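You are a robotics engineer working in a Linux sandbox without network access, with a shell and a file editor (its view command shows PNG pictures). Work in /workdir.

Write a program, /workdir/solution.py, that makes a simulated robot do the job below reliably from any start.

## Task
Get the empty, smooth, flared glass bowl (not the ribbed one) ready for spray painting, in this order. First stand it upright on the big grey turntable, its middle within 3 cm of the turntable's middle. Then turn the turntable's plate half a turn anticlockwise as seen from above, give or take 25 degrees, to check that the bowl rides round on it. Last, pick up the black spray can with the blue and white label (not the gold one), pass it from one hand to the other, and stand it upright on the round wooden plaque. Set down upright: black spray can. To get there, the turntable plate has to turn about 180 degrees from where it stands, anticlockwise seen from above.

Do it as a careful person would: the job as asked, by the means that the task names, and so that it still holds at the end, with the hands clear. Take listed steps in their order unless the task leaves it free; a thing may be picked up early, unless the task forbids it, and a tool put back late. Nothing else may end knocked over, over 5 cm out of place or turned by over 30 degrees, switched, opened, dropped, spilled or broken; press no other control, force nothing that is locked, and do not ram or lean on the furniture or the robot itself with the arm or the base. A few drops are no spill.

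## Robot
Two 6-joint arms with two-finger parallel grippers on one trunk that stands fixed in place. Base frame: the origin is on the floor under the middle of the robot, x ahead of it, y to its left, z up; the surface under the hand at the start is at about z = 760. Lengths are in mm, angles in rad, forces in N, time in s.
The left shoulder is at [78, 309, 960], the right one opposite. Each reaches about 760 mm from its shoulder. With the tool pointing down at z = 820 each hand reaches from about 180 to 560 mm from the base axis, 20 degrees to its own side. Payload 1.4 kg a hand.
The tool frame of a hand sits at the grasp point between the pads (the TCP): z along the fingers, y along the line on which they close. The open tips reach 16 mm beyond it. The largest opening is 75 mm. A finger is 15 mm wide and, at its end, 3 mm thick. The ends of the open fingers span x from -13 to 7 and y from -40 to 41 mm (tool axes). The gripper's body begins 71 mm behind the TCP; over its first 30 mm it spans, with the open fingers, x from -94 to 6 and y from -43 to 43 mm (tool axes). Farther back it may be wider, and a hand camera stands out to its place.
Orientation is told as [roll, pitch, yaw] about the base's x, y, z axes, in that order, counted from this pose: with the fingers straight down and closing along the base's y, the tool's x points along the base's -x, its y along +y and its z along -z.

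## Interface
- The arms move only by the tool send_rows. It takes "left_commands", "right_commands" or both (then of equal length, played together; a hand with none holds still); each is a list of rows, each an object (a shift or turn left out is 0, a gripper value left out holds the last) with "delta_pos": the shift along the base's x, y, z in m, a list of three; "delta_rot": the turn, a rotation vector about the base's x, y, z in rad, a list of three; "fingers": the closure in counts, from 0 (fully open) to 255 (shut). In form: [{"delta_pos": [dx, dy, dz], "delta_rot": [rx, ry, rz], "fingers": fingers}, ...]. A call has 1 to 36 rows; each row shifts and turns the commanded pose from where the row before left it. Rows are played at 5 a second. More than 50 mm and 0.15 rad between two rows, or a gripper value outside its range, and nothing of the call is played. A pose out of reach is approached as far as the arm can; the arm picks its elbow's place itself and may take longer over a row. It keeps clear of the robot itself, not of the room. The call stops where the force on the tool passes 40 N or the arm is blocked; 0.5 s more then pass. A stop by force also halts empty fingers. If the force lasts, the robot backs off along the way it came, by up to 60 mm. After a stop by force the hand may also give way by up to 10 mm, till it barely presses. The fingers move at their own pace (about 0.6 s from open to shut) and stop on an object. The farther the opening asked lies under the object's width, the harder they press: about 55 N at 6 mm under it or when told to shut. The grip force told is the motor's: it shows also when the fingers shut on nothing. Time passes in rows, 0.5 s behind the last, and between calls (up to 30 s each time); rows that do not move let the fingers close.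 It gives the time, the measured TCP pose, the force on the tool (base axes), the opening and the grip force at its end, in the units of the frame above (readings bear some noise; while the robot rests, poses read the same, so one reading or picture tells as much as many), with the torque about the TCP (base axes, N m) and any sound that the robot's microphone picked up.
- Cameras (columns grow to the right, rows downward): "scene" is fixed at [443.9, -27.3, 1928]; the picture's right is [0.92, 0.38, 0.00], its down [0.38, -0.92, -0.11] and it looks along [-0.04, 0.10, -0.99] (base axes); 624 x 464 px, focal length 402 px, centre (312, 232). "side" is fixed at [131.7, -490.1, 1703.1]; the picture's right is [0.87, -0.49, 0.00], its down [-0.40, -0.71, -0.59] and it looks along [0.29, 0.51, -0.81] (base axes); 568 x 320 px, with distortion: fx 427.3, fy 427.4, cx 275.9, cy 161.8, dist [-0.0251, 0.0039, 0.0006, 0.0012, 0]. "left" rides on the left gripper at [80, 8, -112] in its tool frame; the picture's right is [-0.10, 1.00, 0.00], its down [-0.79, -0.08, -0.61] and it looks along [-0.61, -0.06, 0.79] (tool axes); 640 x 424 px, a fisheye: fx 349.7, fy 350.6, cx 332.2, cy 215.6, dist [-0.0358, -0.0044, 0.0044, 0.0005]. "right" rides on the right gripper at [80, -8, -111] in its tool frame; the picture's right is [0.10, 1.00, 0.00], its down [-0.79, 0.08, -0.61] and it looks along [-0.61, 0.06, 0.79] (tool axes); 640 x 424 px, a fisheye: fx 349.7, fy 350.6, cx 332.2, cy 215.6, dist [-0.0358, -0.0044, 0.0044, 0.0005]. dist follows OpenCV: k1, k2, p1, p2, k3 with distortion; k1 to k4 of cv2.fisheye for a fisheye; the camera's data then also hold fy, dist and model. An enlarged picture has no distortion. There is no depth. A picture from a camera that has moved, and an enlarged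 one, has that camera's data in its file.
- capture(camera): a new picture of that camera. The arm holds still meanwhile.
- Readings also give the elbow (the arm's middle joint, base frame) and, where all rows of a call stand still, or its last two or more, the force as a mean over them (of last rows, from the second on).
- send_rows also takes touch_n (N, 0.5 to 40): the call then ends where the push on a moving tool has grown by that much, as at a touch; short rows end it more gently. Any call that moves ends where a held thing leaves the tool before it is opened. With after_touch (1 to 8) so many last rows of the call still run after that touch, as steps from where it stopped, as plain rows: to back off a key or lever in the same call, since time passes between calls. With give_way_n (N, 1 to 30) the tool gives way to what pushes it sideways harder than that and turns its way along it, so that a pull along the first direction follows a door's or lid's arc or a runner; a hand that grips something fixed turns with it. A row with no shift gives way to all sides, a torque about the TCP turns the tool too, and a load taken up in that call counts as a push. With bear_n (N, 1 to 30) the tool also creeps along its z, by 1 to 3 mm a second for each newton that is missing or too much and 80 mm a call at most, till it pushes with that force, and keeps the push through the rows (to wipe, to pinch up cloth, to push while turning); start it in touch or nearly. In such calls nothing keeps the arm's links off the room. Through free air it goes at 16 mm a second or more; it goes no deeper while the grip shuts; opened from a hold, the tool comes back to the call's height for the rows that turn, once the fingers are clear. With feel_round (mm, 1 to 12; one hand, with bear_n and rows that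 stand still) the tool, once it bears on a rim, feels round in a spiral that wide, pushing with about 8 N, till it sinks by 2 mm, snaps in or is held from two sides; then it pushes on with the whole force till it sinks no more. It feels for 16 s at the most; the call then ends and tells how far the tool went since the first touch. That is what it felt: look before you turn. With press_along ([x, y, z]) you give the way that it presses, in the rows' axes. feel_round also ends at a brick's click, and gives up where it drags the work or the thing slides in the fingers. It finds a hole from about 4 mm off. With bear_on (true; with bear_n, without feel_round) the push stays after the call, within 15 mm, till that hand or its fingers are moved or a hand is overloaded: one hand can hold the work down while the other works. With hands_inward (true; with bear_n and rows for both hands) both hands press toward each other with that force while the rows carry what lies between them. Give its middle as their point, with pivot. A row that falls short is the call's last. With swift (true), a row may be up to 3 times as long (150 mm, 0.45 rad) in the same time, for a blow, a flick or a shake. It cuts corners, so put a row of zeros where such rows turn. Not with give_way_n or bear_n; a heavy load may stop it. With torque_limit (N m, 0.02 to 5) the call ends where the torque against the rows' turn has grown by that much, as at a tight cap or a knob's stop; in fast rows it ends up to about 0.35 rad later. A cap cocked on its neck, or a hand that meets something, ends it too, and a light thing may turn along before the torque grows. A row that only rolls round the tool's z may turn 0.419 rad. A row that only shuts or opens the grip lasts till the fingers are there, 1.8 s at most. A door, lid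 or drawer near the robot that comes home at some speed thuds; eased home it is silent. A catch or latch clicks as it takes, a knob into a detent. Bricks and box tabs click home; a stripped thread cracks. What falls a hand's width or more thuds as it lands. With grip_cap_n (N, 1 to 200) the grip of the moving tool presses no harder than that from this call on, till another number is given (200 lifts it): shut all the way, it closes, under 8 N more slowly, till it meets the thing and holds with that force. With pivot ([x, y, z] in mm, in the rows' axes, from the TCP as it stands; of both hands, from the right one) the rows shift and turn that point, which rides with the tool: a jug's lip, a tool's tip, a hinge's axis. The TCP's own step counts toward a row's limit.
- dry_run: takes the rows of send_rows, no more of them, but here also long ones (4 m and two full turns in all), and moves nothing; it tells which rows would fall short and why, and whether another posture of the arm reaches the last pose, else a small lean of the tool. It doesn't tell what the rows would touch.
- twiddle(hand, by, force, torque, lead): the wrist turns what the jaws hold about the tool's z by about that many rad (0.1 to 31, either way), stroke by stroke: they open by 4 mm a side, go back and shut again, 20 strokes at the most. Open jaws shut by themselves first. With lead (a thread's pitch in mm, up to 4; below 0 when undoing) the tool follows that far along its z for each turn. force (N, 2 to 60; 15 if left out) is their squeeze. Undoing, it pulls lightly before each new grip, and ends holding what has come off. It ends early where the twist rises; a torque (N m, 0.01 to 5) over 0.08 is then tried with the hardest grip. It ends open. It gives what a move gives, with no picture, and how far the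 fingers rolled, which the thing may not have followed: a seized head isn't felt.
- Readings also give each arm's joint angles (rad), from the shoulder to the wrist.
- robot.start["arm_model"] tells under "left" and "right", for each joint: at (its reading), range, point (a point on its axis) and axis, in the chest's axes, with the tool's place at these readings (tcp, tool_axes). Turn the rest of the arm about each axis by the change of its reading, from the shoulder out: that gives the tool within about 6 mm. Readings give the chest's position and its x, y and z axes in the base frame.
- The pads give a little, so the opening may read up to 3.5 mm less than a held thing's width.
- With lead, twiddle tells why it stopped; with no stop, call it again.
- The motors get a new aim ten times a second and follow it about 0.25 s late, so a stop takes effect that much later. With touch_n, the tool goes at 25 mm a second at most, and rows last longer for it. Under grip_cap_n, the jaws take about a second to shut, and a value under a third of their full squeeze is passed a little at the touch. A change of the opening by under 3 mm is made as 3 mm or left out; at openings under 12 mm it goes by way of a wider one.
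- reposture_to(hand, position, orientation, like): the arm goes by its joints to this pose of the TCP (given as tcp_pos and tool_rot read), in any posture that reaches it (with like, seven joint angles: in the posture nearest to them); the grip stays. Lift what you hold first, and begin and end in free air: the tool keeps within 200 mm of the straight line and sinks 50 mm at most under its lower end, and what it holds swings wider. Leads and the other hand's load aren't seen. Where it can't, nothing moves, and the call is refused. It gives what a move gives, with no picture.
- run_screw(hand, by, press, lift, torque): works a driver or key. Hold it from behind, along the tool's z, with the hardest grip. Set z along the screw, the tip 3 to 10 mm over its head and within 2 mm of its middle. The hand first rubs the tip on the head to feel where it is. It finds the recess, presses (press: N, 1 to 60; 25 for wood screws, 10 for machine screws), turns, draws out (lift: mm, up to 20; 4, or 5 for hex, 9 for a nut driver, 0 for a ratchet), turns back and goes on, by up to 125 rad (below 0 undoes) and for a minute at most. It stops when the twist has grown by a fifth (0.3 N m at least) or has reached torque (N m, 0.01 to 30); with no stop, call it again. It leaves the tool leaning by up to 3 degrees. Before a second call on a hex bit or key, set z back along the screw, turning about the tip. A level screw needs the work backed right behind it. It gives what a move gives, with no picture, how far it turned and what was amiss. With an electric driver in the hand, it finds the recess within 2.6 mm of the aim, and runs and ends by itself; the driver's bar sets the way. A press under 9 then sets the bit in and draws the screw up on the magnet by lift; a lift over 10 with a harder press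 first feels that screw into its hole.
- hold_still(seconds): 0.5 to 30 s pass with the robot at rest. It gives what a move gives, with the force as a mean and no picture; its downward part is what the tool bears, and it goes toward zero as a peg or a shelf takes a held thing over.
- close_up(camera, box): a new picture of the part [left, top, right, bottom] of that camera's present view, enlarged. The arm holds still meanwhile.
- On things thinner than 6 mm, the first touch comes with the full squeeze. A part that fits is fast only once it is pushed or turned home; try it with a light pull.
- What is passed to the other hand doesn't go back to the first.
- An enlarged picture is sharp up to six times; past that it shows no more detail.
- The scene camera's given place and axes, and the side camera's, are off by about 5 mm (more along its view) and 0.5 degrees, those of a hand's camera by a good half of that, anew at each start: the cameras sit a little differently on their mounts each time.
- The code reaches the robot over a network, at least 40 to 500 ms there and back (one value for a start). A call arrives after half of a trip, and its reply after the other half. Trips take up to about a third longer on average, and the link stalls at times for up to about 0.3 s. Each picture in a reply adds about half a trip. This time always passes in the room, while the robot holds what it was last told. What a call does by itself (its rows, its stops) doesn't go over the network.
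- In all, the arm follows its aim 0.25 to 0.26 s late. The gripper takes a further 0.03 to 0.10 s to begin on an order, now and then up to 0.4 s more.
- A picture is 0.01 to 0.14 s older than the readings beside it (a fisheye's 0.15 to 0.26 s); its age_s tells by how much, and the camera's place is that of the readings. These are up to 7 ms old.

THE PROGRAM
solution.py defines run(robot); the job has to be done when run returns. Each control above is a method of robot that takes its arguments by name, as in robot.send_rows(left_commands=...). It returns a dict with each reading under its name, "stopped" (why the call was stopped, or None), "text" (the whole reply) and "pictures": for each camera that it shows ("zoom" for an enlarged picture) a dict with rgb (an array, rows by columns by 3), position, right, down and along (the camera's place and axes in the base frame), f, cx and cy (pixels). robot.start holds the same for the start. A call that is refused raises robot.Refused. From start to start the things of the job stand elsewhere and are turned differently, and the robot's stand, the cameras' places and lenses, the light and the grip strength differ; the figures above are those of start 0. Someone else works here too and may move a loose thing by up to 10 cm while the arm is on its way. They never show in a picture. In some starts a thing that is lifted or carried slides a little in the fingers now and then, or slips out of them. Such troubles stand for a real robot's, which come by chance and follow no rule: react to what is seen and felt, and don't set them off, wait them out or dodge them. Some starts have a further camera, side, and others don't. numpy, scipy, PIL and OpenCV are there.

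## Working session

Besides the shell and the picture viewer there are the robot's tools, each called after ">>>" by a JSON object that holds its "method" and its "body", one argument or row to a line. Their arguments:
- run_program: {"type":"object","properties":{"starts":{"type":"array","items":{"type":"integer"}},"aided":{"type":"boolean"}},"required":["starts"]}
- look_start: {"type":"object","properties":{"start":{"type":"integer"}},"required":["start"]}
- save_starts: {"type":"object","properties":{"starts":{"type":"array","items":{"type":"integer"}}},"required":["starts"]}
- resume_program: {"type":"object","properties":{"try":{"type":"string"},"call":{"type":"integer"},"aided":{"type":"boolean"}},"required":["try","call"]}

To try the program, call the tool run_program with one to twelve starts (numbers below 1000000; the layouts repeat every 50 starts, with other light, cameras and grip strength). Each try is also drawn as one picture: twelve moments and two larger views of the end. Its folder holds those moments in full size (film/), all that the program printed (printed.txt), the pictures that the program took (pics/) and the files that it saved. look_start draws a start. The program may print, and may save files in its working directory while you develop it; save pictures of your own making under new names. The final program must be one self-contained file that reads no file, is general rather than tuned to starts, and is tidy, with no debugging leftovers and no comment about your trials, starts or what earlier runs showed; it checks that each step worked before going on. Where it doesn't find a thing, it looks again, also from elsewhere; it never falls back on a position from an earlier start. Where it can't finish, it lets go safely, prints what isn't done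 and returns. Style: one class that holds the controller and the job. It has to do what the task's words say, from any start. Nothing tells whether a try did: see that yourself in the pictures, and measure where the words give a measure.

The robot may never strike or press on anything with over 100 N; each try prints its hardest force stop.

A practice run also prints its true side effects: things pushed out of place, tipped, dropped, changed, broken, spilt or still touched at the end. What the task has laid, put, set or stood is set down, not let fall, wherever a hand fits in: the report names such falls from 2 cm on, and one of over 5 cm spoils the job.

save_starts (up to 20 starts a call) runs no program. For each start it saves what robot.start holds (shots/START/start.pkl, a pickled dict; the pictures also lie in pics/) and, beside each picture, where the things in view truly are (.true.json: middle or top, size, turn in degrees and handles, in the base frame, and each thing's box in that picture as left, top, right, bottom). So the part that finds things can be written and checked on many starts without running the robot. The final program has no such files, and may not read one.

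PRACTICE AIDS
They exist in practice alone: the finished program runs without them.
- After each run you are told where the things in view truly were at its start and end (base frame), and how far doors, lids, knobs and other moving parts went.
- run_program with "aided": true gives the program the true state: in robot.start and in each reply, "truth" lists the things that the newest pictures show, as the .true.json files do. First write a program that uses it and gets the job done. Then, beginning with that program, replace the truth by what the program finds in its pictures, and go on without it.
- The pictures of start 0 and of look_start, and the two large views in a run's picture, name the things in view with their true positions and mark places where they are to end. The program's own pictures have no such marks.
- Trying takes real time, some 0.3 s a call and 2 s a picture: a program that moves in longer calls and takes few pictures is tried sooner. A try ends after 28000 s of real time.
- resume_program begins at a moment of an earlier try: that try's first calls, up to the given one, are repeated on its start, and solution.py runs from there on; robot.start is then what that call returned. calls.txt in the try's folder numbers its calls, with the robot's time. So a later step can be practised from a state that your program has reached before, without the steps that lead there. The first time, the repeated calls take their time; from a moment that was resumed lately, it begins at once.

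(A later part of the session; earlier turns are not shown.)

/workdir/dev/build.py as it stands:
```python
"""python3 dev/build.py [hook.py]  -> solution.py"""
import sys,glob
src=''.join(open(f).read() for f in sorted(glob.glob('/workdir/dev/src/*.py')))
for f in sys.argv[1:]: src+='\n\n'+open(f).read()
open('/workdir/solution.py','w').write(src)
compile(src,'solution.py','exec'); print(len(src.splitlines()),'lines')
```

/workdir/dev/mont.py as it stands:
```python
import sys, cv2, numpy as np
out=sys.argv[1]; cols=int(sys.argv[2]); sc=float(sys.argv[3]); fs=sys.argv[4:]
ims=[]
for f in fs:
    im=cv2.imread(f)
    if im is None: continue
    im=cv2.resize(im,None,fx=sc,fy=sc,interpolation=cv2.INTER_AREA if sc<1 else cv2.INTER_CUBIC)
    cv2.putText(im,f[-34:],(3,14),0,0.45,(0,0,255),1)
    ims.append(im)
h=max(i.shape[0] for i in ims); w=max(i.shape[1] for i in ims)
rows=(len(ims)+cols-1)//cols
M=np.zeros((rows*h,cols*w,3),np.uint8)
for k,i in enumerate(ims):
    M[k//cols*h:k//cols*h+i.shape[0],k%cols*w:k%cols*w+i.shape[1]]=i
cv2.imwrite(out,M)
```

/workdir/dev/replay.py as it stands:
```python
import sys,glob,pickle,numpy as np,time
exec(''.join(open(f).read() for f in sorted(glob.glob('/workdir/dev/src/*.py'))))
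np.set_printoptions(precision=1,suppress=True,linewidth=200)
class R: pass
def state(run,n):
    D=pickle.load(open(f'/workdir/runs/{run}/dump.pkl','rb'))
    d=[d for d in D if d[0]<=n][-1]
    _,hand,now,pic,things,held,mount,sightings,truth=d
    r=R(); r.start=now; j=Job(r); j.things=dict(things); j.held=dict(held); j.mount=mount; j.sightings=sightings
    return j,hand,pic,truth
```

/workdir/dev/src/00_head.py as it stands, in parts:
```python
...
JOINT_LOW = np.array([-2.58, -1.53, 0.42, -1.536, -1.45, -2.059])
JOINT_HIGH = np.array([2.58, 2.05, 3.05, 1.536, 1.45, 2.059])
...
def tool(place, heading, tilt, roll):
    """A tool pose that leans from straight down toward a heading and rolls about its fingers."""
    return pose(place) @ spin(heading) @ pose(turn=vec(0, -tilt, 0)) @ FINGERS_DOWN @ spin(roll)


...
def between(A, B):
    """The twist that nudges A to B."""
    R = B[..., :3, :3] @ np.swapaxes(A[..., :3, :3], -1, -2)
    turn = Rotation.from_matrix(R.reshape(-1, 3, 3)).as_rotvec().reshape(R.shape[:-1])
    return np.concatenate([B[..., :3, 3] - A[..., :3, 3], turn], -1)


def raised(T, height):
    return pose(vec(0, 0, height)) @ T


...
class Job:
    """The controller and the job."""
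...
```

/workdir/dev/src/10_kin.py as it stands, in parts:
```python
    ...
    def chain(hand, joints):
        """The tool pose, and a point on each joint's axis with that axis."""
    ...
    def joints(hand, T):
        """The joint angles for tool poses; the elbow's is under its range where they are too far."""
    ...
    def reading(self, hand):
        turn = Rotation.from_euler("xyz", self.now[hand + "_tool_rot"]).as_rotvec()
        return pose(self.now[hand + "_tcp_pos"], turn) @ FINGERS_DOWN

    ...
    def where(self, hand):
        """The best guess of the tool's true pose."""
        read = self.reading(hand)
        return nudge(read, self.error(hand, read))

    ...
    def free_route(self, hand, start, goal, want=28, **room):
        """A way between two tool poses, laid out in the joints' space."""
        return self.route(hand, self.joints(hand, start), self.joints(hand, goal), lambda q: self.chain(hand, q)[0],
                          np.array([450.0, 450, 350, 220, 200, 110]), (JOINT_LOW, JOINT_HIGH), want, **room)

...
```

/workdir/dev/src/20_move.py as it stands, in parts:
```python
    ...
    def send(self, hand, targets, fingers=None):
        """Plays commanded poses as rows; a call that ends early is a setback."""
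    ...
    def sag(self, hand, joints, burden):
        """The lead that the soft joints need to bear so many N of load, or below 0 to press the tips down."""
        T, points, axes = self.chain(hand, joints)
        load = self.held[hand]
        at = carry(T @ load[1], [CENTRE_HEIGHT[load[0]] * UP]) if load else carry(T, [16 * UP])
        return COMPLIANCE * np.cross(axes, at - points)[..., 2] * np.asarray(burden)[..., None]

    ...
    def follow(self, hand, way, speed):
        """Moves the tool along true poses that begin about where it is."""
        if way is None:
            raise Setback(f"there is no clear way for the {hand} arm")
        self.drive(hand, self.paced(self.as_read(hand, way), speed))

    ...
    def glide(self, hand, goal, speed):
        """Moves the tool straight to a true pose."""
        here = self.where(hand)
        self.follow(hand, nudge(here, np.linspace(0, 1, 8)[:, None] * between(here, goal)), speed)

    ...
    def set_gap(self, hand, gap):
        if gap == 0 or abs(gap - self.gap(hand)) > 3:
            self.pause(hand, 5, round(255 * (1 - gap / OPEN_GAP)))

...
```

```bash
cd /workdir/dev; grep -n "LIFT right" ../runs/011_start3/log.txt | head -1; cat > h_lead.py <<'EOF'
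np.set_printoptions(precision=0,suppress=True,linewidth=220)
def run(robot):
    j=Job(robot); h='right'
    j.set_gap(h,0)
    for T,along in ((tool((350,-330,775),0,0.9,0),0),(tool((350,-330,775),0,0.0,0),1)):
        j.command[h]=j.reading(h)
        j.follow(h,j.free_route(h,j.where(h),raised(T,70),gap=0),30)
        j.glide(h,raised(T,10),6)
        C=j.command[h]
        for k in range(1,40):
            C=raised(C,-3) if along else j.chain(h,j.joints(h,C)+j.sag(h,j.joints(h,C),-0.7))[0]
            r=''
            try: j.send(h,np.array([C,C]))
            except Setback as e: r=str(e)[35:90]
            t=between(j.reading(h),C); q=j.joints(h,C)-j.joints(h,j.reading(h))
            line=f'z{j.reading(h)[2,3]:.0f} lead {norm(t[:3]):.1f} {np.degrees(norm(t[3:])):.2f} {q*1000} {r}'
            if r: print(last); print(line); break
            last=line
        else: print('no stop',line)
        j.command[h]=j.reading(h); j.burden[h]=0; j.glide(h,raised(T,90),8)
EOF
cd ..; python3 dev/build.py dev/h_lead.py; grep -n "SURVEY\|INSPECT" runs/011_start1/log.txt | head -5
```

```text
38:#40 t76 LIFT right
1353 lines
3:#2 t5 SURVEY
6:#6 t14 INSPECT plate sup 0.86 at [ 676.7 -181.8  786. ] | vs true [-1.3 10.2 -0. ] tilt 0.0/None z0
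7:#7 t14 INSPECT plaque sup 0.87 at [ 483.4 -132.7  760. ] | vs true [1.4 7.3 0. ] tilt 0.0/0 z760.0
8:#8 t14 INSPECT bowl sup 0.96 at [669.2  85.2 760. ] | vs true [-0.8  5.2 -0. ] tilt 0.0/0 z760.0
9:#9 t14 INSPECT can sup 0.78 at [367.4 222.8 760. ] | vs true [0.4 3.8 0.5] tilt 0.0/0 z760.0 dyaw 1
```

>>> {"method": "resume_program", "body": {
  "try": "011_start1",
  "call": 6
}}

```text
start 1: the program ran to its end; ended at 80 s after 42 calls; force stops 1, the hardest at 40 N; side effects: none; picture: runs/014_start1/film.png
truly, at the start (base frame, mm): flared bowl middle [670.0, 80.0, 807.0], turned -98.0 degrees; turntable top [678.0, -192.0, 786.0], turned -90.0 degrees; turntable plate middle [678.0, -192.0, 782.0], turned to 0.0 degrees (shut 0.0, open 360.0); black spray paint can middle [367.0, 219.0, 873.0], turned 98.0 degrees; round wooden plaque middle [482.0, -140.0, 766.0], turned -123.0 degrees; black can trigger middle [371.0, 189.0, 960.0], turned to -0.0 degrees (shut 0.0, open 17.0)
truly, at the end (base frame, mm): flared bowl middle [670.0, 80.0, 807.0], turned -98.0 degrees; turntable top [678.0, -192.0, 786.0], turned -90.0 degrees; turntable plate middle [678.0, -192.0, 782.0], turned to 0.0 degrees (shut 0.0, open 360.0); black spray paint can middle [367.0, 219.0, 873.0], turned 98.0 degrees; round wooden plaque middle [482.0, -140.0, 766.0], turned -123.0 degrees; sanding block middle [595.0, -535.0, 775.0], turned -15.0 degrees; outlet switch middle [722.0, -461.0, 798.0], turned to 14.0 degrees (shut -14.0, open 14.0); art brush middle [630.0, -600.0, 764.0], turned -2.0 degrees; art brush middle [630.0, -635.0, 764.0], turned 2.0 degrees
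truly, parts that move: turntable plate turns from 0 (shut) to 360 (open) degrees: 0 at the start, 0 to 0 on the way, 0 at the end; black can trigger turns from 0 (shut) to 17 (open) degrees: -0 at the start, -0 to -0 on the way, -0 at the end; outlet switch turns from -14 (shut) to 14 (open) degrees: 14 at the start, 14 to 14 on the way, 14 at the end
z781 lead 30.6 6.79 [ 4. 15.  4. 98. -8.  5.] 
z781 lead 33.6 7.41 [  4.  17.   6. 106.  -9.   5.] ght hand out of reach, approached as far as the arm can
z767 lead 55.7 0.66 [   5.  146.   52. -208.   -2.    3.] 
z774 lead 65.6 2.96 [   5.  166.   58. -276.   -4.    2.] opped in row 2 (right hand): the force on the tool pass
```

```bash
cd /workdir; sed -n '/MOVE_CAN/,$p' runs/011_start4/log.txt | sed -n '28,100p' | grep -v INSPECT.plate | cut -c1-190
```

```text
#144 t288 SIGHT left can sup 0.64 change [-0.5  1.4 -1.5] [-0.  -0.   0.2] err [ -7.3 -16.7   7.5] [-1.7 -4.4  1.3] | vs true [-3.3 -9.6  0.7] tilt 0.1/1 z786.0 dyaw -2
#145 t290   l 1r  at [308. -57. 904.] miss [-0.9  0.2 -2.1] [0.2 0.4 0.1] B0.0/-0.4 F [ 0. -1. -4.] w 75.0  
#146 t292   l 10r  at [298. -90. 907.] miss [ 1.8 -0.2  1.8] [-0.2 -0.3 -0. ] B0.0/-0.0 F [-2.  2.  2.] w 75.0  
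#148 t293 SIGHT left can sup 0.49 change [3.3 3.7 2.4] [ 0.1 -0.5 -0.2] err [ -4.4 -13.   10.6] [-1.8 -4.7  1.1] | vs true [-3.3 -9.6  0.7] tilt 0.1/1 z787.0 dyaw -2
#149 t294   l 1r  at [293. -94. 902.] miss [ 0.6  0.2 -0.9] [ 0.2 -0.   0.2] B0.0/1.8 F [2. 0. 2.] w 75.0  
#150 t296   l 5r f255 at [293. -94. 901.] moved [ 0.2 -0.5 -0.2] [-0.  -0.   0.2] B0.0/1.5 F [0. 1. 3.] w 63.8  
#151 t298   r 5r  at [ 297.  -86. 1012.] miss [-0.5  0.1 -0.5] [-0.1  0.1  0.1] B2.8/1.7 F [-4. -2. -6.] w 37.8  
#152 t300   l 5r  at [294. -95. 902.] miss [ 0.6 -0.6  0.8] [-0.5 -0.1  0. ] B5.5/3.7 F [ 3. -1. -5.] w 63.8  
#153 t301   r 5r  at [ 298.  -86. 1011.] miss [ 0.2 -0.5 -0.2] [-0.   0.  -0.1] B0.0/-1.0 F [-0.  0. -0.] w 37.8  
#154 t303   r 5r f0 at [ 298.  -86. 1011.] moved [0.  0.1 0. ] [0. 0. 0.] B0.0/-1.0 F [-3. -1. -2.] w 74.8  
#155 t304   r 5r  at [ 298.  -86. 1011.] miss [0.  0.1 0.1] [0. 0. 0.] B0.0/-0.9 F [-2. -1. -2.] w 74.8  
#156 t308   r 12r  at [ 288. -118. 1061.] miss [ 0.6 -1.1 -1.7] [-0.2  0.3 -0.2] B0.0/-0.1 F [-1.  1. -2.] w 74.8  
#157 t314   r 27r  at [ 136. -532. 1114.] miss [1.6 0.8 0.7] [-0.3  0.2 -0.1] B0.0/-0.5 F [ 0.  0. -4.] w 74.8  
#159 t314 LOAD left can sup 0.67 change [ 7.6 11.9 -0.9] [ 4.  -3.4  3.1] | vs true [ 0.  -7.1 -0.6] tilt 4.6/2 z784.0 dyaw 1
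#160 t317   l 8r  at [293. -96. 890.] miss [ -0.7   2.3 -14.7] [4.8 5.5 0.5] B5.5/8.7 F [-3.  2. -2.] w 63.8  
#161 t320   l 10r  at [291. -96. 888.] miss [ -2.7   1.5 -16.3] [5.3 6.5 0.2] B5.5/8.8 F [-3.  2. -2.] w 63.8  
#162 t322   l 11r  at [293. -95. 887.] miss [ -0.7   2.4 -17.6] [5.2 6.6 0.5] B5.5/7.7 F [-2.  1. -2.] w 63.8  
#162 t322 DELIVER left plaque
#162 t322 BRING left [ 196.7 -251.2  772. ]z[ 0.  0. 10.]
#163 t327   l 18r  at [ 216. -259.  915.] miss [1.3 2.  2.6] [-0.1 -0.1  0.3] B5.5/5.5 F [-0.  4. -4.] w 63.8  
#165 t328 SIGHT left plaque sup 0.00 change [-0.1 -0.  -0.2] [ 0.   0.1 -0.1] err [ -5.  -10.8  13.8] [-2.9 -3.1  1.3] | vs true [-4.3 -8.2 -0. ] tilt 0.0/0 z760.0
#167 t328 INSPECT plaque sup 0.11 at [ 172.8 -244.1  760. ] | vs true [-0.2 -1.1  0. ] tilt 0.0/0 z760.0
#168 t328 INSPECT plaque sup 0.24 at [ 843.6 -653.9  760. ] | vs true [ 670.6 -410.9   -0. ] tilt 0.0/0 z760.0
#169 t328 INSPECT plaque sup 0.19 at [ 215.4 -805.3  760. ] | vs true [  42.4 -562.3   -0. ] tilt 0.0/0 z760.0
#170 t328 INSPECT plaque sup 0.14 at [271.3 240.7 760. ] | vs true [ 98.3 483.7  -0. ] tilt 0.0/0 z760.0
#171 t334   r 21r  at [ 232. -466.  965.] miss [ 2.4 -0.8 -0.7] [ 0.2 -0.1  0. ] B0.0/-1.2 F [1. 0. 2.] w 74.8  
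#174 t341   r 21r  at [ 135. -532. 1114.] miss [1.3 1.1 0.3] [-0.2 -0.  -0.1] B0.0/-0.4 F [ 2. -2.  2.] w 74.8  
#175 t348   r 34r  at [ 452. -104. 1136.] miss [2.7 0.1 1.1] [ 0.2 -0.1 -0. ] B0.0/0.1 F [-1. -1.  1.] w 74.8  
#178 t357   r 34r  at [ 135. -532. 1113.] miss [ 1.4  0.6 -0.8] [-0.2  0.  -0.1] B0.0/-0.8 F [ 2. -1.  0.] w 74.8  
#179 t361   r 17r  at [ 370. -328. 1013.] miss [ 2.6 -0.7 -2.1] [-0.2  0.3 -0.2] B0.0/0.5 F [-3.  2. -1.] w 74.8  
#182 t367   r 17r  at [ 135. -531. 1114.] miss [ 0.7  1.3 -0. ] [-0.1 -0.1  0.1] B0.0/-0.4 F [ 1.  1. -2.] w 74.8  
#182 t367 SAY Setback: the plaque is nowhere to be seen.
#183 t368   l 5r  at [ 216. -260.  914.] miss [0. 0. 0.] [0. 0. 0.] B5.5/5.5 F [-0.  2. -3.] w 63.8  
#185 t369 LOAD left can sup 0.65 change [-2.2 -0.7 -7.3] [-0.8  1.   2.8] | vs true [ 0.3 -3.7 -4.3] tilt 8.7/10 z795.0 dyaw 3
#186 t372   l 11r  at [ 201. -251.  915.] miss [ 1.3  0.9 -7.4] [0.9 0.4 0.3] B5.5/6.3 F [ 3. -3. -8.] w 63.8  
#187 t373   l 1r  at [ 200. -252.  923.] miss [ 0.4 -0.2  0.5] [-0.3 -0.   0.1] B5.5/5.7 F [ 4. -6. -7.] w 63.8  
#187 t373 BRING left [ 470. -400.  760.]z[ 0.  0. 10.]
#187 t373 SAY Setback: there is no clear way for the left arm.
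#188 t378   l 5r  at [ 200. -252.  923.] miss [-0.4  0.1  0. ] [ 0.  0. -0.] B5.5/5.7 F [ 2. -4. -7.] w 63.8  
#190 t379 LOAD left can sup 0.53 change [-0.1 -0.3 -4. ] [-0.1 -0.1  1.9] | vs true [ 1.6 -4.1 -7.1] tilt 0.4/2 z807.0 dyaw 5
#191 t380   l 1r  at [ 201. -252.  925.] miss [ 0.3  1.2 -2.2] [ 0.1 -0.  -0. ] B5.5/5.1 F [ -1.  -1. -10.] w 63.8  
#191 t380 BRING left [ 310. -260.  760.]z[ 0.  0. 10.]
#192 t384   l 13r  at [ 311. -258.  920.] miss [-1.3  1.4  5.1] [-0.2 -0.1  0.1] B5.5/4.7 F [-5.  5. -3.] w 63.8  
#192 t384 SET_DOWN left 
#194 t384 LOAD left can sup 0.61 change [1.2 1.1 2.4] [ 0.7 -0.6  1.8] | vs true [ 3.7 -4.  -6.9] tilt 0.9/2 z803.0 dyaw 7
#195 t387   l 9r  at [ 312. -259.  894.] miss [-1.1  0.1 -0.3] [ 0.6  0.3 -0.1] B5.5/6.9 F [-4.  3. -1.] w 63.8  
#196 t390   l 9r  at [ 313. -258.  882.] miss [ 1.3  0.6 -0.1] [-0.   0.   0.2] B5.5/6.6 F [-4.  4. -1.] w 63.8  
#196 t390 LET_GO left
#197 t391   l 5r  at [ 312. -257.  875.] miss [-1.5  1.2 -6.9] [ 0.5  0.5 -0.9] B-0.5/1.0 F [-4.  6.  4.] w 63.8  
#198 t393   l 5r f0 at [ 311. -257.  876.] moved [-0.6  0.   0.6] [-0.1  0.1 -0.1] B-0.5/0.6 F [-4.  4.  3.] w 75.0  
#199 t394   l 5r  at [ 312. -257.  877.] miss [ 0.6 -0.6  1.7] [-0.5 -0.6  0. ] B0.0/0.5 F [-1.  1.  1.] w 75.0  
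#200 t398   l 12r  at [ 332. -202.  870.] miss [ 0.4 -0.2 -4. ] [ 0.1 -0.2  0.5] B0.0/0.6 F [ 4. -5. -3.] w 75.0  
#200 t398 SURVEY
#202 t408   l 45r  at [ 151.  534. 1100.] miss [ 1.5 -0.2 -2.8] [-0.7 -0.1  0.2] B0.0/-0.4 F [3. 1. 0.] w 75.0  
#205 t408 INSPECT plaque sup 0.80 at [ 168.7 -251.3  760. ] | vs true [-4.3 -8.3 -0. ] tilt 0.0/0 z760.0
#206 t408 INSPECT bowl sup 0.95 at [ 338.5 -551.5  786. ] | vs true [-3.5 -6.5 -0. ] tilt 0.0/0 z786.0
#207 t408 INSPECT can sup 0.77 at [ 296.  -255.3  760. ] | vs true [-4.  -7.3  0.5] tilt 0.0/0 z760.0 dyaw -0
#208 t408 TURN 176.5 true 177.6 left 1
#208 t408 MOVE_CAN
#208 t408 TAKE left can [ -6.8  -1.8 145. ]z[-9.5 -2.5 -1.7]
#210 t420   l 41r  at [ 310. -190.  904.] miss [0.9 2.  0.3] [-0.1  0.1 -0.2] B0.0/0.0 F [-1.  2.  3.] w 75.0  
#212 t420 SIGHT left can sup 0.61 change [-3.9 -2.1 -7.7] [-0.   0.9  0.1] err [ -6.5 -14.    3.7] [-2.1 -3.2  1. ] | vs true [-4.  -7.3  0.5] tilt 0.0/0 z760.0 dyaw -0
#213 t422   l 2r  at [ 312. -188.  904.] miss [-1.7  2.1 -7.3] [ 0.8  0.6 -0. ] B0.0/0.0 F [-0.  1. -3.] w 75.0  
#214 t423   l 1r  at [ 314. -191.  914.] miss [ 0.8 -0.8  1.8] [-0.2 -0.2  0. ] B0.0/0.2 F [ 0. -2. -2.] w 75.0  
#215 t425   l 8r  at [ 310. -211.  912.] miss [1.2 2.1 4.2] [-0.2 -0.1  0. ] B0.0/-0.1 F [-2.  4.  2.] w 75.0  
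#217 t426 SIGHT left can sup 0.53 change [-0.5 -0.3  0.5] [ 0.  -0.1  0.1] err [ -7.5 -14.2   4.2] [-2.2 -3.1  1.1] | vs true [-4.  -7.3  0.5] tilt 0.0/0 z760.0 dyaw -0
#218 t427   l 1r  at [ 309. -212.  906.] miss [-0.8  0.7 -1.4] [ 0.3  0.1 -0. ] B0.0/0.6 F [-2.  4.  2.] w 75.0  
#219 t430   l 10r  at [ 303. -248.  902.] miss [ 0.3 -0.1  1.9] [-0.4 -0.3 -0.1] B0.0/-0.5 F [-3.  4.  2.] w 75.0  
#221 t430 SIGHT left can sup 0.62 change [-0.2 -0.1  1.2] [ 1.  -0.8  0.2] err [ -8.4 -14.5   5.7] [-1.3 -3.7  1.2] | vs true [-4.  -7.3  0.5] tilt 0.0/0 z760.0 dyaw -0
#222 t432   l 1r  at [ 304. -248.  899.] miss [0.8 0.1 0.2] [ 0.3 -0.3  0.1] B0.0/1.0 F [-0.  0.  2.] w 75.0  
#223 t433   l 5r f255 at [ 305. -247.  900.] moved [0.9 0.3 0.3] [-0.1  0.1  0.4] B0.0/0.7 F [0. 0. 2.] w 64.3  
#223 t433 LIFT left
```

View /workdir/runs/011_start4/film.png

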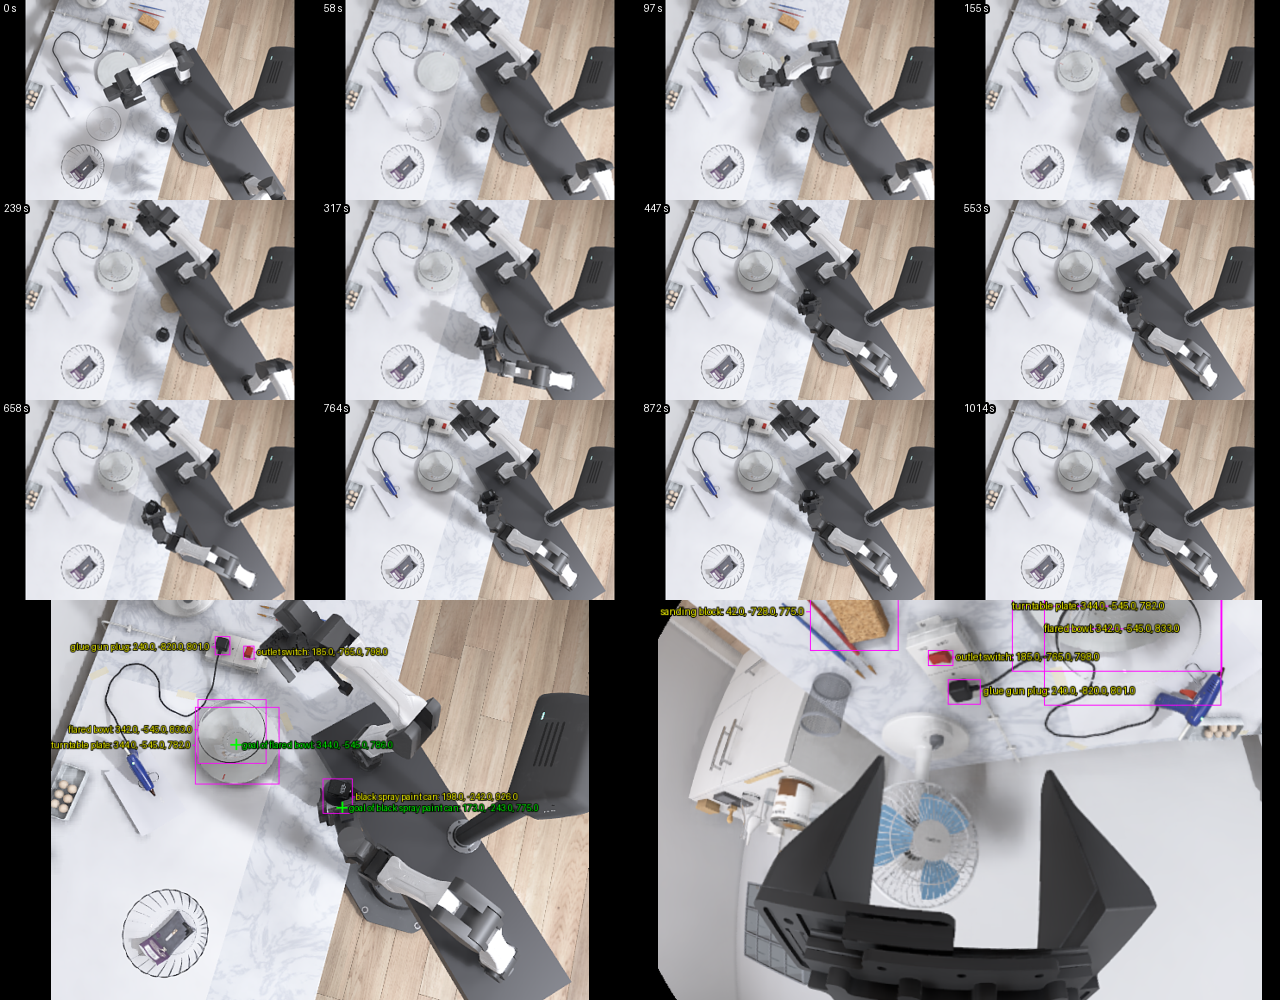

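```bash
cd /workdir/dev; cat > t20.py <<'EOF'
from replay import *
j,hand,pic,truth=state('011_start4',159)
print(np.degrees(j.joints(hand,j.reading(hand))), np.degrees(JOINT_LOW),np.degrees(JOINT_HIGH))
print(np.degrees(j.sag(hand,j.joints(hand,j.reading(hand)),5.5)))
EOF
python3 t20.py; cd ..; sed -n '/MOVE_CAN/,$p' runs/011_start3/log.txt | grep -v '   [lr] ' | sed -n '8,50p' | cut -c1-170;  sed -n '/MOVE_CAN/,$p' runs/011_start8/log.txt | grep -v '   [lr] ' | sed -n '8,34p' | cut -c1-170
```

```text
[-39.   39.7 125.  -75.3 -73.1  -6.1] [-147.8  -87.7   24.1  -88.   -83.1 -118. ] [147.8 117.5 174.8  88.   83.1 118. ]
[-0.  -1.3 -0.7 -2.8  0.  -0.2]
#122 t242 BRING left [290. -40. 760.]z[ 0.  0. 10.]
#125 t246 LOAD left can sup 0.85 change [1.8 0.5 0. ] [ 0.2 -0.6  1.8] | vs true [-4.7  1.3  3.8] tilt 0.6/0 z786.0 dyaw -1
#125 t246 TAKE right can [ -6.8  -1.8 125. ]z[-9.1 -2.4 -3.4]
#129 t256 SIGHT right can sup 0.79 change [ 7.2 -1.4  1.7] [ 0.  -0.1 -0. ] err [-9.3  5.1 -5.5] [-1.5 -3.8  2.9] | vs true [-3.7  1.3  3.8] tilt 0.6/0 z786.0 dyaw -1
#133 t260 SIGHT right can sup 0.83 change [ 0.4  0.6 -0.4] [-0.6  0.  -0.1] err [-7.8  5.6 -6.8] [-2.2 -3.9  2.2] | vs true [-3.7  1.3  3.8] tilt 0.6/0 z786.0 dyaw -1
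#136 t264 SIGHT right can sup 0.71 change [1.2 1.  0.7] [ 1.  -0.3 -0.1] err [-5.1  7.3 -7. ] [-1.2 -4.5  1.1] | vs true [-3.7  1.3  3.8] tilt 0.6/0 z786.0 dyaw -1
#147 t287 LOAD right can sup 0.81 change [-3.8 -4.9 -0.4] [-1.4  0.9  1.9] | vs true [-4.7 -1.1  4.4] tilt 2.0/1 z786.0 dyaw 1
#148 t288 DELIVER right plaque
#148 t288 BRING right [ 288.6 -180.2  772. ]z[ 0.  0. 10.]
#151 t293 SIGHT right plaque sup 0.25 change [ 0. -0. -0.] [ 0.  -0.  -0.1] err [-7.8  8.9 -8.8] [-3.5 -2.8  1.3] | vs true [-6.4  0.8  0. ] tilt 0.0/0 z760.0
#153 t293 INSPECT plaque sup 0.48 at [ 288.3 -179.9  760. ] | vs true [-6.7  1.1  0. ] tilt 0.0/0 z760.0
#154 t293 INSPECT plaque sup 0.48 at [ 288.5 -180.   760. ] | vs true [-6.5  1.   0. ] tilt 0.0/0 z760.0
#155 t293 INSPECT plaque sup 0.26 at [ 608.7 -512.9  760. ] | vs true [ 313.7 -331.9    0. ] tilt 0.0/0 z760.0
#156 t293 INSPECT plaque sup 0.34 at [ 639.2 -524.6  760. ] | vs true [ 344.2 -343.6    0. ] tilt 0.0/0 z760.0
#168 t337 SAY Setback: the plaque is nowhere to be seen.
#171 t340 LOAD right can sup 0.83 change [ 1.9 -0.9 -2.4] [ 0.3 -0.6 -3.7] | vs true [-9.8 -1.3  0.6] tilt 0.4/2 z797.0 dyaw -0
#171 t340 BRING right [ 350. -300.  760.]z[ 0.  0. 10.]
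#172 t344 SET_DOWN right 
#174 t345 LOAD right can sup 0.81 change [-0.  -0.6 -0. ] [-0.2  0.   0. ] | vs true [-9.7 -2.5  3. ] tilt 0.7/3 z786.0 dyaw -2
#176 t350 LET_GO right
#180 t358 SURVEY
#183 t364 INSPECT plate sup 0.81 at [ 568.8 -240.9  786. ] | vs true [-9.2  1.1 -0. ] tilt 0.0/None z0
#184 t364 INSPECT plaque sup 0.74 at [ 288.6 -180.2  760. ] | vs true [-6.4  0.8  0. ] tilt 0.0/0 z760.0
#185 t364 INSPECT bowl sup 0.92 at [ 569.  -241.2  786. ] | vs true [-7.   0.8 -0. ] tilt 0.0/0 z786.0
#186 t364 INSPECT can sup 0.76 at [ 356.9 -294.1  760. ] | vs true [-7.1  0.9  0.5] tilt 0.0/0 z760.0 dyaw -0
#187 t364 TURN 180.2 true 182.1 left 1
#187 t364 MOVE_CAN
#187 t364 TAKE right can [  2.6   0.  217.5]z[-5.   0.  -8.7]
#190 t373 SIGHT right can sup 0.78 change [-0.8 -3.1  1.8] [ 0.5 -0.1 -0.1] err [-8.2 -2.4 -1.2] [-3.1 -1.   3.5] | vs true [-7.1  0.9  0.5] tilt 0.0/0 z760.0 dyaw -0
#194 t378 SIGHT right can sup 0.80 change [-0.4  0.1 -0.5] [ 0.2 -0.1  0.1] err [-7.8 -2.9 -1.7] [-2.9 -1.4  3.4] | vs true [-7.1  0.9  0.5] tilt 0.0/0 z760.0 dyaw -0
#197 t382 SIGHT right can sup 0.82 change [0.2 0.8 0. ] [0.2 0.  0.1] err [-6.9 -2.2 -1.8] [-2.8 -1.6  3.3] | vs true [-7.1  0.9  0.5] tilt 0.0/0 z760.0 dyaw -0
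#198 t384 LIFT right
#202 t389 LOAD right can sup 0.80 change [-10.1  -1.8 -12. ] [ 0.2  2.  -1.7] | vs true [-7.   0.3  0.7] tilt 2.5/3 z775.0 dyaw -2
#203 t391 DELIVER right plaque
#203 t391 BRING right [ 288.6 -180.2  772. ]z[ 0.  0. 10.]
#206 t395 SIGHT right plaque sup 0.00 change [-0.1  0.  -0. ] [0.  0.1 0.1] err [-3.3 -3.5 -3. ] [-3.1 -2.6  2.9] | vs true [-6.4  0.8  0. ] tilt 0.0/0 z760.0
#208 t395 INSPECT plaque sup 0.76 at [ 288.  -179.8  760. ] | vs true [-7.   1.2 -0. ] tilt 0.0/0 z760.0
#208 t395 SET_DOWN right 
#210 t397 LOAD right can sup 0.81 change [ 0.1 -0.2 -0. ] [-0.1 -0.   1.4] | vs true [-6.1  1.4 -0.5] tilt 0.1/0 z805.0 dyaw -1
#212 t402 LET_GO right
#216 t411 SURVEY
#219 t417 INSPECT plate sup 0.84 at [ 569.  -240.9  786. ] | vs true [-9.   1.1 -0. ] tilt 0.0/None z0
#220 t417 INSPECT plaque sup 0.52 at [ 288.4 -180.1  760. ] | vs true [-6.6  0.9  0. ] tilt 0.0/0 z760.0
#135 t304 BRING right [350. -40. 760.]z[ 0.  0. 10.]
#138 t310 LOAD right can sup 0.64 change [-0.3 -4.5 -0.4] [-1.4  0.1 -0.6] | vs true [ 9.1 11.5 -0.8] tilt 1.5/4 z788.0 dyaw 3
#138 t310 TAKE left can [  7.   0. 125.]z[10.  0. -0.]
#142 t322 SIGHT left can sup 0.63 change [ 1.5  8.2 -4. ] [ 0.  -0.3 -0.2] err [ 3.7 11.7  0.7] [-0.8 -3.4  1.5] | vs true [ 9.1 11.5 -0.8] tilt 1.5/4 z788.0 dyaw 3
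#146 t327 SIGHT left can sup 0.66 change [-0.1  0.5 -1.1] [ 0.6  0.2 -0.2] err [ 3.9 11.7  0.1] [-0.4 -3.1  1.3] | vs true [ 9.1 11.5 -0.8] tilt 1.5/4 z788.0 dyaw 3
#149 t331 SIGHT left can sup 0.00 change [-0.  -0.1  0.1] [-0. -0.  0.] err [ 4.1 11.2  0.6] [-0.5 -3.   1.3] | vs true [ 9.1 11.5 -0.8] tilt 1.5/4 z788.0 dyaw 3
#149 t331 SAY Setback: the can is not where it was seen.
#154 t340 LOAD right can sup 0.64 change [-0.5  4.7  0.8] [ 1.6  0.1 -0.1] | vs true [ 8.6 12.7  0.1] tilt 0.3/4 z788.0 dyaw 2
#155 t341 BRING right [350. -40. 760.]z[ 0.  0. 10.]
#156 t342 SET_DOWN right 
#158 t343 LOAD right can sup 0.63 change [-0.2 -0.2 -0.4] [-0.2  0.1 -0.6] | vs true [ 7.3 13.9 -1. ] tilt 0.6/3 z788.0 dyaw 3
#160 t349 LET_GO right
#164 t358 SURVEY
#168 t372 INSPECT plate sup 0.79 at [ 636.5 -181.1  786. ] | vs true [ 8.5 10.9 -0. ] tilt 0.0/None z0
#169 t372 INSPECT plaque sup 0.77 at [ 403.6 -227.9  760. ] | vs true [11.6  8.1  0. ] tilt 0.0/0 z760.0
#170 t372 INSPECT bowl sup 0.89 at [ 631. -183.  786.] | vs true [10.  8. -0.] tilt 0.0/0 z786.0
#171 t372 INSPECT can sup 0.78 at [353.3 -54.3 760. ] | vs true [10.3  4.7  0.5] tilt 0.0/0 z760.0 dyaw 1
#172 t372 TURN 181.1 true 182.1 left 1
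#172 t372 MOVE_CAN
#172 t372 TAKE left can [ -2.3   0.  217.1]z[ 6.4  0.  -7.7]
#175 t386 SIGHT left can sup 0.75 change [2.  1.3 1.9] [-0.2  0.  -0.1] err [9.7 3.2 2.2] [-1.  -2.8  0.1] | vs true [10.3  4.7  0.5] tilt 0.0/0 z760.0 dyaw 1
#179 t390 SIGHT left can sup 0.81 change [-0.3  0.7 -0.6] [-0.8  0.  -0. ] err [9.6 3.4 1.9] [-1.9 -2.7  0.1] | vs true [10.3  4.7  0.5] tilt 0.0/0 z760.0 dyaw 1
#182 t395 SIGHT left can sup 0.76 change [ 0.1 -0.8  0.1] [-0.   0.1  0. ] err [9.7 2.2 2. ] [-2.1 -2.5  0.1] | vs true [10.3  4.7  0.5] tilt 0.0/0 z760.0 dyaw 1
#183 t398 LIFT left
#187 t403 LOAD left can sup 0.89 change [0.6 2.2 0.2] [ 0.4 -0.3 -2.5] | vs true [11.1  6.2  1.5] tilt 1.0/1 z783.0 dyaw -2
#189 t406 BRING left [350. -40. 760.]z[ 0.  0. 10.]
#192 t411 LOAD left can sup 0.80 change [-0.2 -0.6 -0.1] [-0.2  0.1 -4.6] | vs true [9.4 3.5 2. ] tilt 0.8/0 z786.0 dyaw -7
```

```bash
cd /workdir; sed -n '/#197 /,/#213/p' runs/011_start3/log.txt | cut -c1-170; python3 dev/mont.py tmp/b.png 3 0.75 runs/011_start3/v197.jpg runs/011_start3/v202.jpg runs/011_start3/v151.jpg runs/011_start8/v138.jpg runs/011_start8/v146.jpg runs/011_start8/v149.jpg runs/011_start4/v159.jpg runs/011_start4/v165.jpg runs/011_start4/v185.jpg
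```

```text
#197 t382 SIGHT right can sup 0.82 change [0.2 0.8 0. ] [0.2 0.  0.1] err [-6.9 -2.2 -1.8] [-2.8 -1.6  3.3] | vs true [-7.1  0.9  0.5] tilt 0.0/0 z760.0 dyaw -0
#198 t384   r 5r f255 at [ 362. -294.  979.] moved [ 0.1 -0.3 -0.9] [-0.1  0.1  0. ] B0.0/-1.0 F [ 1. -0.  1.] w 37.8  
#198 t384 LIFT right
#199 t386   r 5r  at [ 362. -294.  980.] miss [0.2 0.  0.5] [ 0.1  0.  -0.1] B5.5/4.0 F [ 1. -0. -2.] w 37.8  
#200 t388   r 10r  at [ 361. -292. 1009.] miss [-1.   1.2 -0.7] [0.3 0.4 0.1] B5.5/3.9 F [-4.  0. -8.] w 35.9  
#202 t389 LOAD right can sup 0.80 change [-10.1  -1.8 -12. ] [ 0.2  2.  -1.7] | vs true [-7.   0.3  0.7] tilt 2.5/3 z775.0 dyaw -2
#203 t391   r 2r  at [ 364. -291. 1021.] miss [-0.3 -0.4 -0.9] [-0.2 -0.  -0. ] B5.5/5.4 F [-2. -1. -9.] w 35.9  
#203 t391 DELIVER right plaque
#203 t391 BRING right [ 288.6 -180.2  772. ]z[ 0.  0. 10.]
#204 t394   r 15r  at [ 290. -175. 1038.] miss [-2.1  0.   3.1] [0.3 0.1 0. ] B5.5/6.3 F [ 3. -1. -2.] w 35.9  
#206 t395 SIGHT right plaque sup 0.00 change [-0.1  0.  -0. ] [0.  0.1 0.1] err [-3.3 -3.5 -3. ] [-3.1 -2.6  2.9] | vs true [-6.4  0.8  0. ] tilt 0.0/0 z760.0
#208 t395 INSPECT plaque sup 0.76 at [ 288.  -179.8  760. ] | vs true [-7.   1.2 -0. ] tilt 0.0/0 z760.0
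#208 t395 SET_DOWN right 
#210 t397 LOAD right can sup 0.81 change [ 0.1 -0.2 -0. ] [-0.1 -0.   1.4] | vs true [-6.1  1.4 -0.5] tilt 0.1/0 z805.0 dyaw -1
#211 t400   r 8r  at [ 291. -176. 1019.] miss [-0.7 -0.8  1.5] [ 0.3 -0.3 -0.1] B5.5/6.6 F [ 2.  2. -2.] w 35.9  
#212 t402   r 10r  at [ 290. -176. 1006.] miss [-0.5  0.   0.4] [ 0.1 -0.3  0.1] B5.5/6.2 F [ 2.  1. -2.] w 35.9  
#212 t402 LET_GO right
#213 t404   r 5r  at [ 289. -177. 1004.] miss [-1.3 -0.2 -1.2] [-0.2  0.3 -0.1] B-0.5/0.8 F [1. 0. 0.] w 35.9  
```

View /workdir/tmp/b.png

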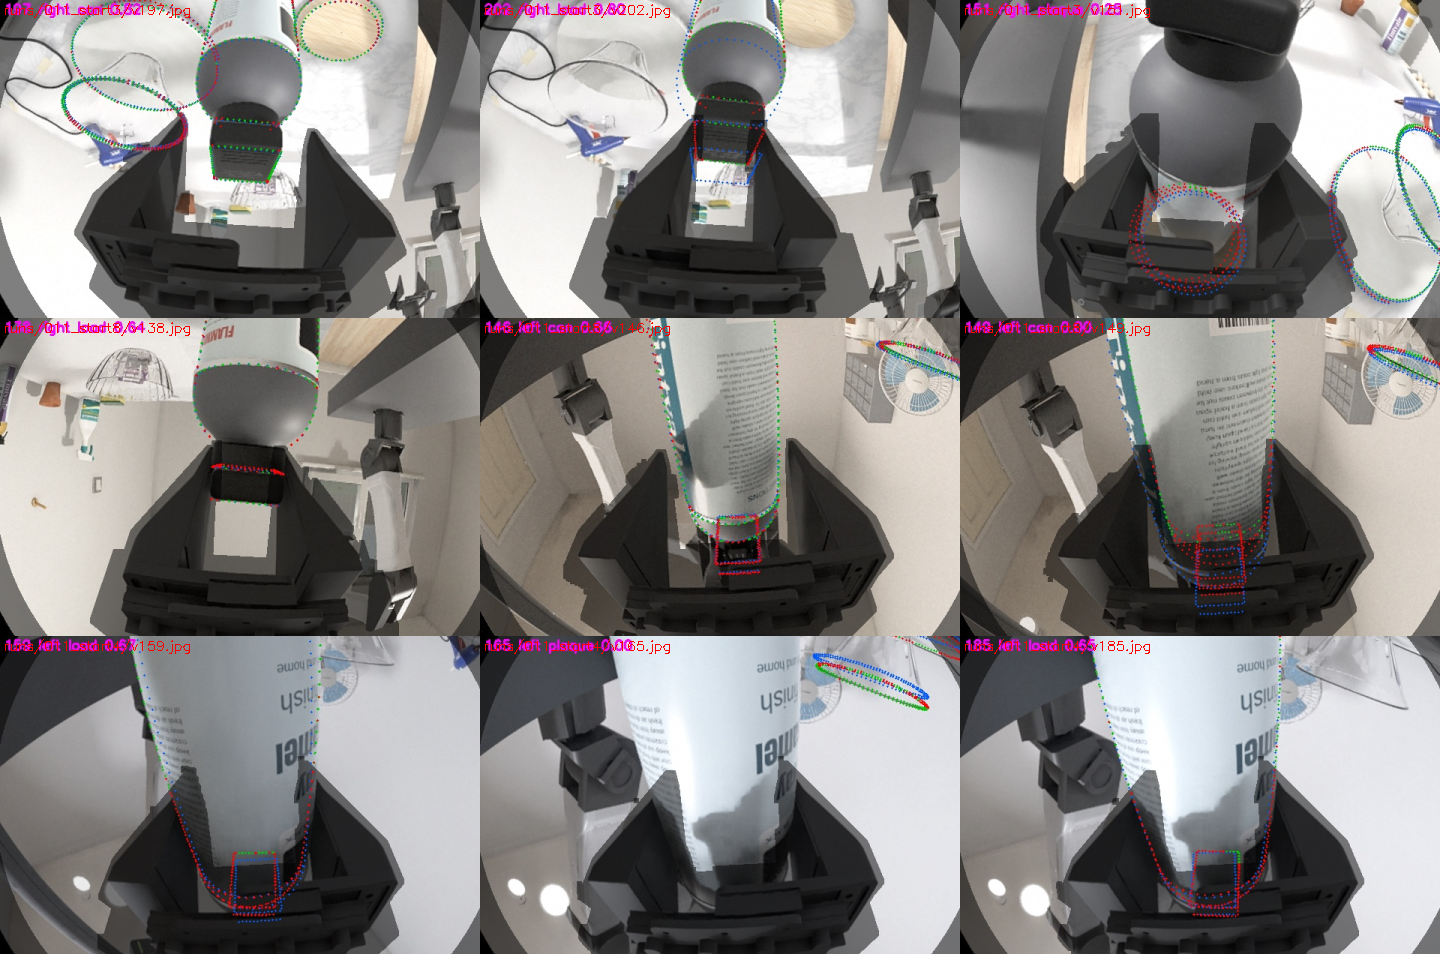

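```bash
cd /workdir; grep -B7 "no clear way" runs/011_start3/log.txt | cut -c1-200; for s in 0 1 3 6 7 8; do echo $s; grep -A14 "SET_DOWN" runs/011_start$s/log.txt | grep -A3 "LET_GO" | grep "f0\|f65" | cut -c1-120; done; sed -n '/#218 /,/#236/p' runs/011_start8/log.txt | cut -c1-170 | head -30
```

```text
#77 t155 INSPECT plate sup 0.82 at [ 568.8 -240.8  786. ] | vs true [-9.2  1.2 -0. ] tilt 0.0/None z0
#78 t155 INSPECT plaque sup 0.75 at [ 288.6 -180.2  760. ] | vs true [-6.4  0.8  0. ] tilt 0.0/0 z760.0
#79 t155 INSPECT bowl sup 0.91 at [ 571.9 -239.3  786. ] | vs true [-6.1  0.7 -0. ] tilt 0.0/0 z786.0
#80 t155 INSPECT can sup 0.75 at [361.2  41.2 760. ] | vs true [-5.8  0.2  0.5] tilt 0.0/0 z760.0 dyaw -1
#81 t155 TURN 93.4 true 94.1 left 2
#81 t155 TURN_PLATE
#82 t159   r 5r f255 at [ 153. -543. 1113.] moved [0.  0.  0.3] [-0.1 -0.  -0. ] B0.0/-0.7 F [ 0. -0. -2.] w 0.0  
#82 t159 SAY Setback: there is no clear way for the right arm.
0
#55 t113   r 5r f65 at [ 612. -229.  869.] moved [-0.3  0.5 -2.7] [ 0.1  0.4 -0.3] B-0.5/0.0 F [-2.  1.  2.] w 55.6  
#176 t353   r 5r f0 at [ 453. -223.  901.] moved [-0.7  0.  -1.5] [ 0.1  0.1 -0.1] B-0.5/-0.5 F [-2.  2.  0.] w 74.9  
1
#56 t111   r 5r f65 at [ 612. -228.  869.] moved [-1.5 -0.4 -1.6] [ 0.2  0.5 -0.1] B-0.5/-0.0 F [-3.  0.  2.] w 55.9  
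#177 t348   r 5r f0 at [ 482. -136.  992.] moved [-0.2 -0.1 -0.4] [0.  0.1 0. ] B-0.5/-0.2 F [-1.  0.  0.] w 74.6  
3
#54 t99   r 5r f65 at [ 518. -292.  869.] moved [-2.1  0.7 -3.4] [ 0.3  0.6 -0.3] B-0.5/-0.0 F [-2.  1.  2.] w 55.6  
#178 t354   r 5r f0 at [ 366. -305.  893.] moved [-0.8  0.2 -2.3] [ 0.2 -0.1  0.2] B-0.5/-1.9 F [-0.  1.  2.] w 75.1  
#214 t406   r 5r f0 at [ 289. -176. 1004.] moved [0.  0.1 0. ] [0. 0. 0.] B-0.5/0.8 F [-1.  0. -0.] w 74.8  
6
#58 t116   l 5r f65 at [527.  68. 832.] moved [-1.4  0.5 -3.8] [0.1 0.5 0.2] B-0.5/-0.0 F [-3.  1.  2.] w 55.6  
#93 t175   r 5r f65 at [ 608. -223.  868.] moved [-0.2  0.9  0.5] [-0.2 -0.1  0.2] B-0.5/0.1 F [ 1.  1. -0.] w 55.6  
#225 t430   l 5r f0 at [404. -15. 905.] moved [-0.6 -0.6  0.5] [-0.1  0.1 -0.1] B-0.5/-0.8 F [-0. -1.  0.] w 75.0  
7
#55 t111   r 5r f65 at [ 467. -190.  860.] moved [-0.1 -0.1 -0.2] [0. 0. 0.] B-0.5/0.2 F [-1. -1.  1.] w 56.4  
#158 t315   r 5r f0 at [ 301. -104.  890.] moved [-0.7 -0.6 -5.1] [-0.5  0.1  0. ] B-0.5/-0.2 F [ 0. -0.  1.] w 74.9  
8
#51 t116   r 5r f65 at [ 563. -227.  872.] moved [ 0.2 -0.2  0.5] [0. 0. 0.] B-0.5/-0.4 F [-1. -1. -0.] w 56.3  
#162 t353   r 5r f0 at [340. -46. 980.] moved [ 0.1 -0.4 -0.6] [-0.1  0.  -0.1] B-0.5/-0.0 F [-3. -1.  1.] w 74.6  
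#227 t474   r 5r f0 at [ 399. -228.  899.] moved [ 0.1 -0.7  0.5] [ 0.   0.1 -0.2] B-0.5/-2.5 F [-0.  0. -0.] w 75.0  
```

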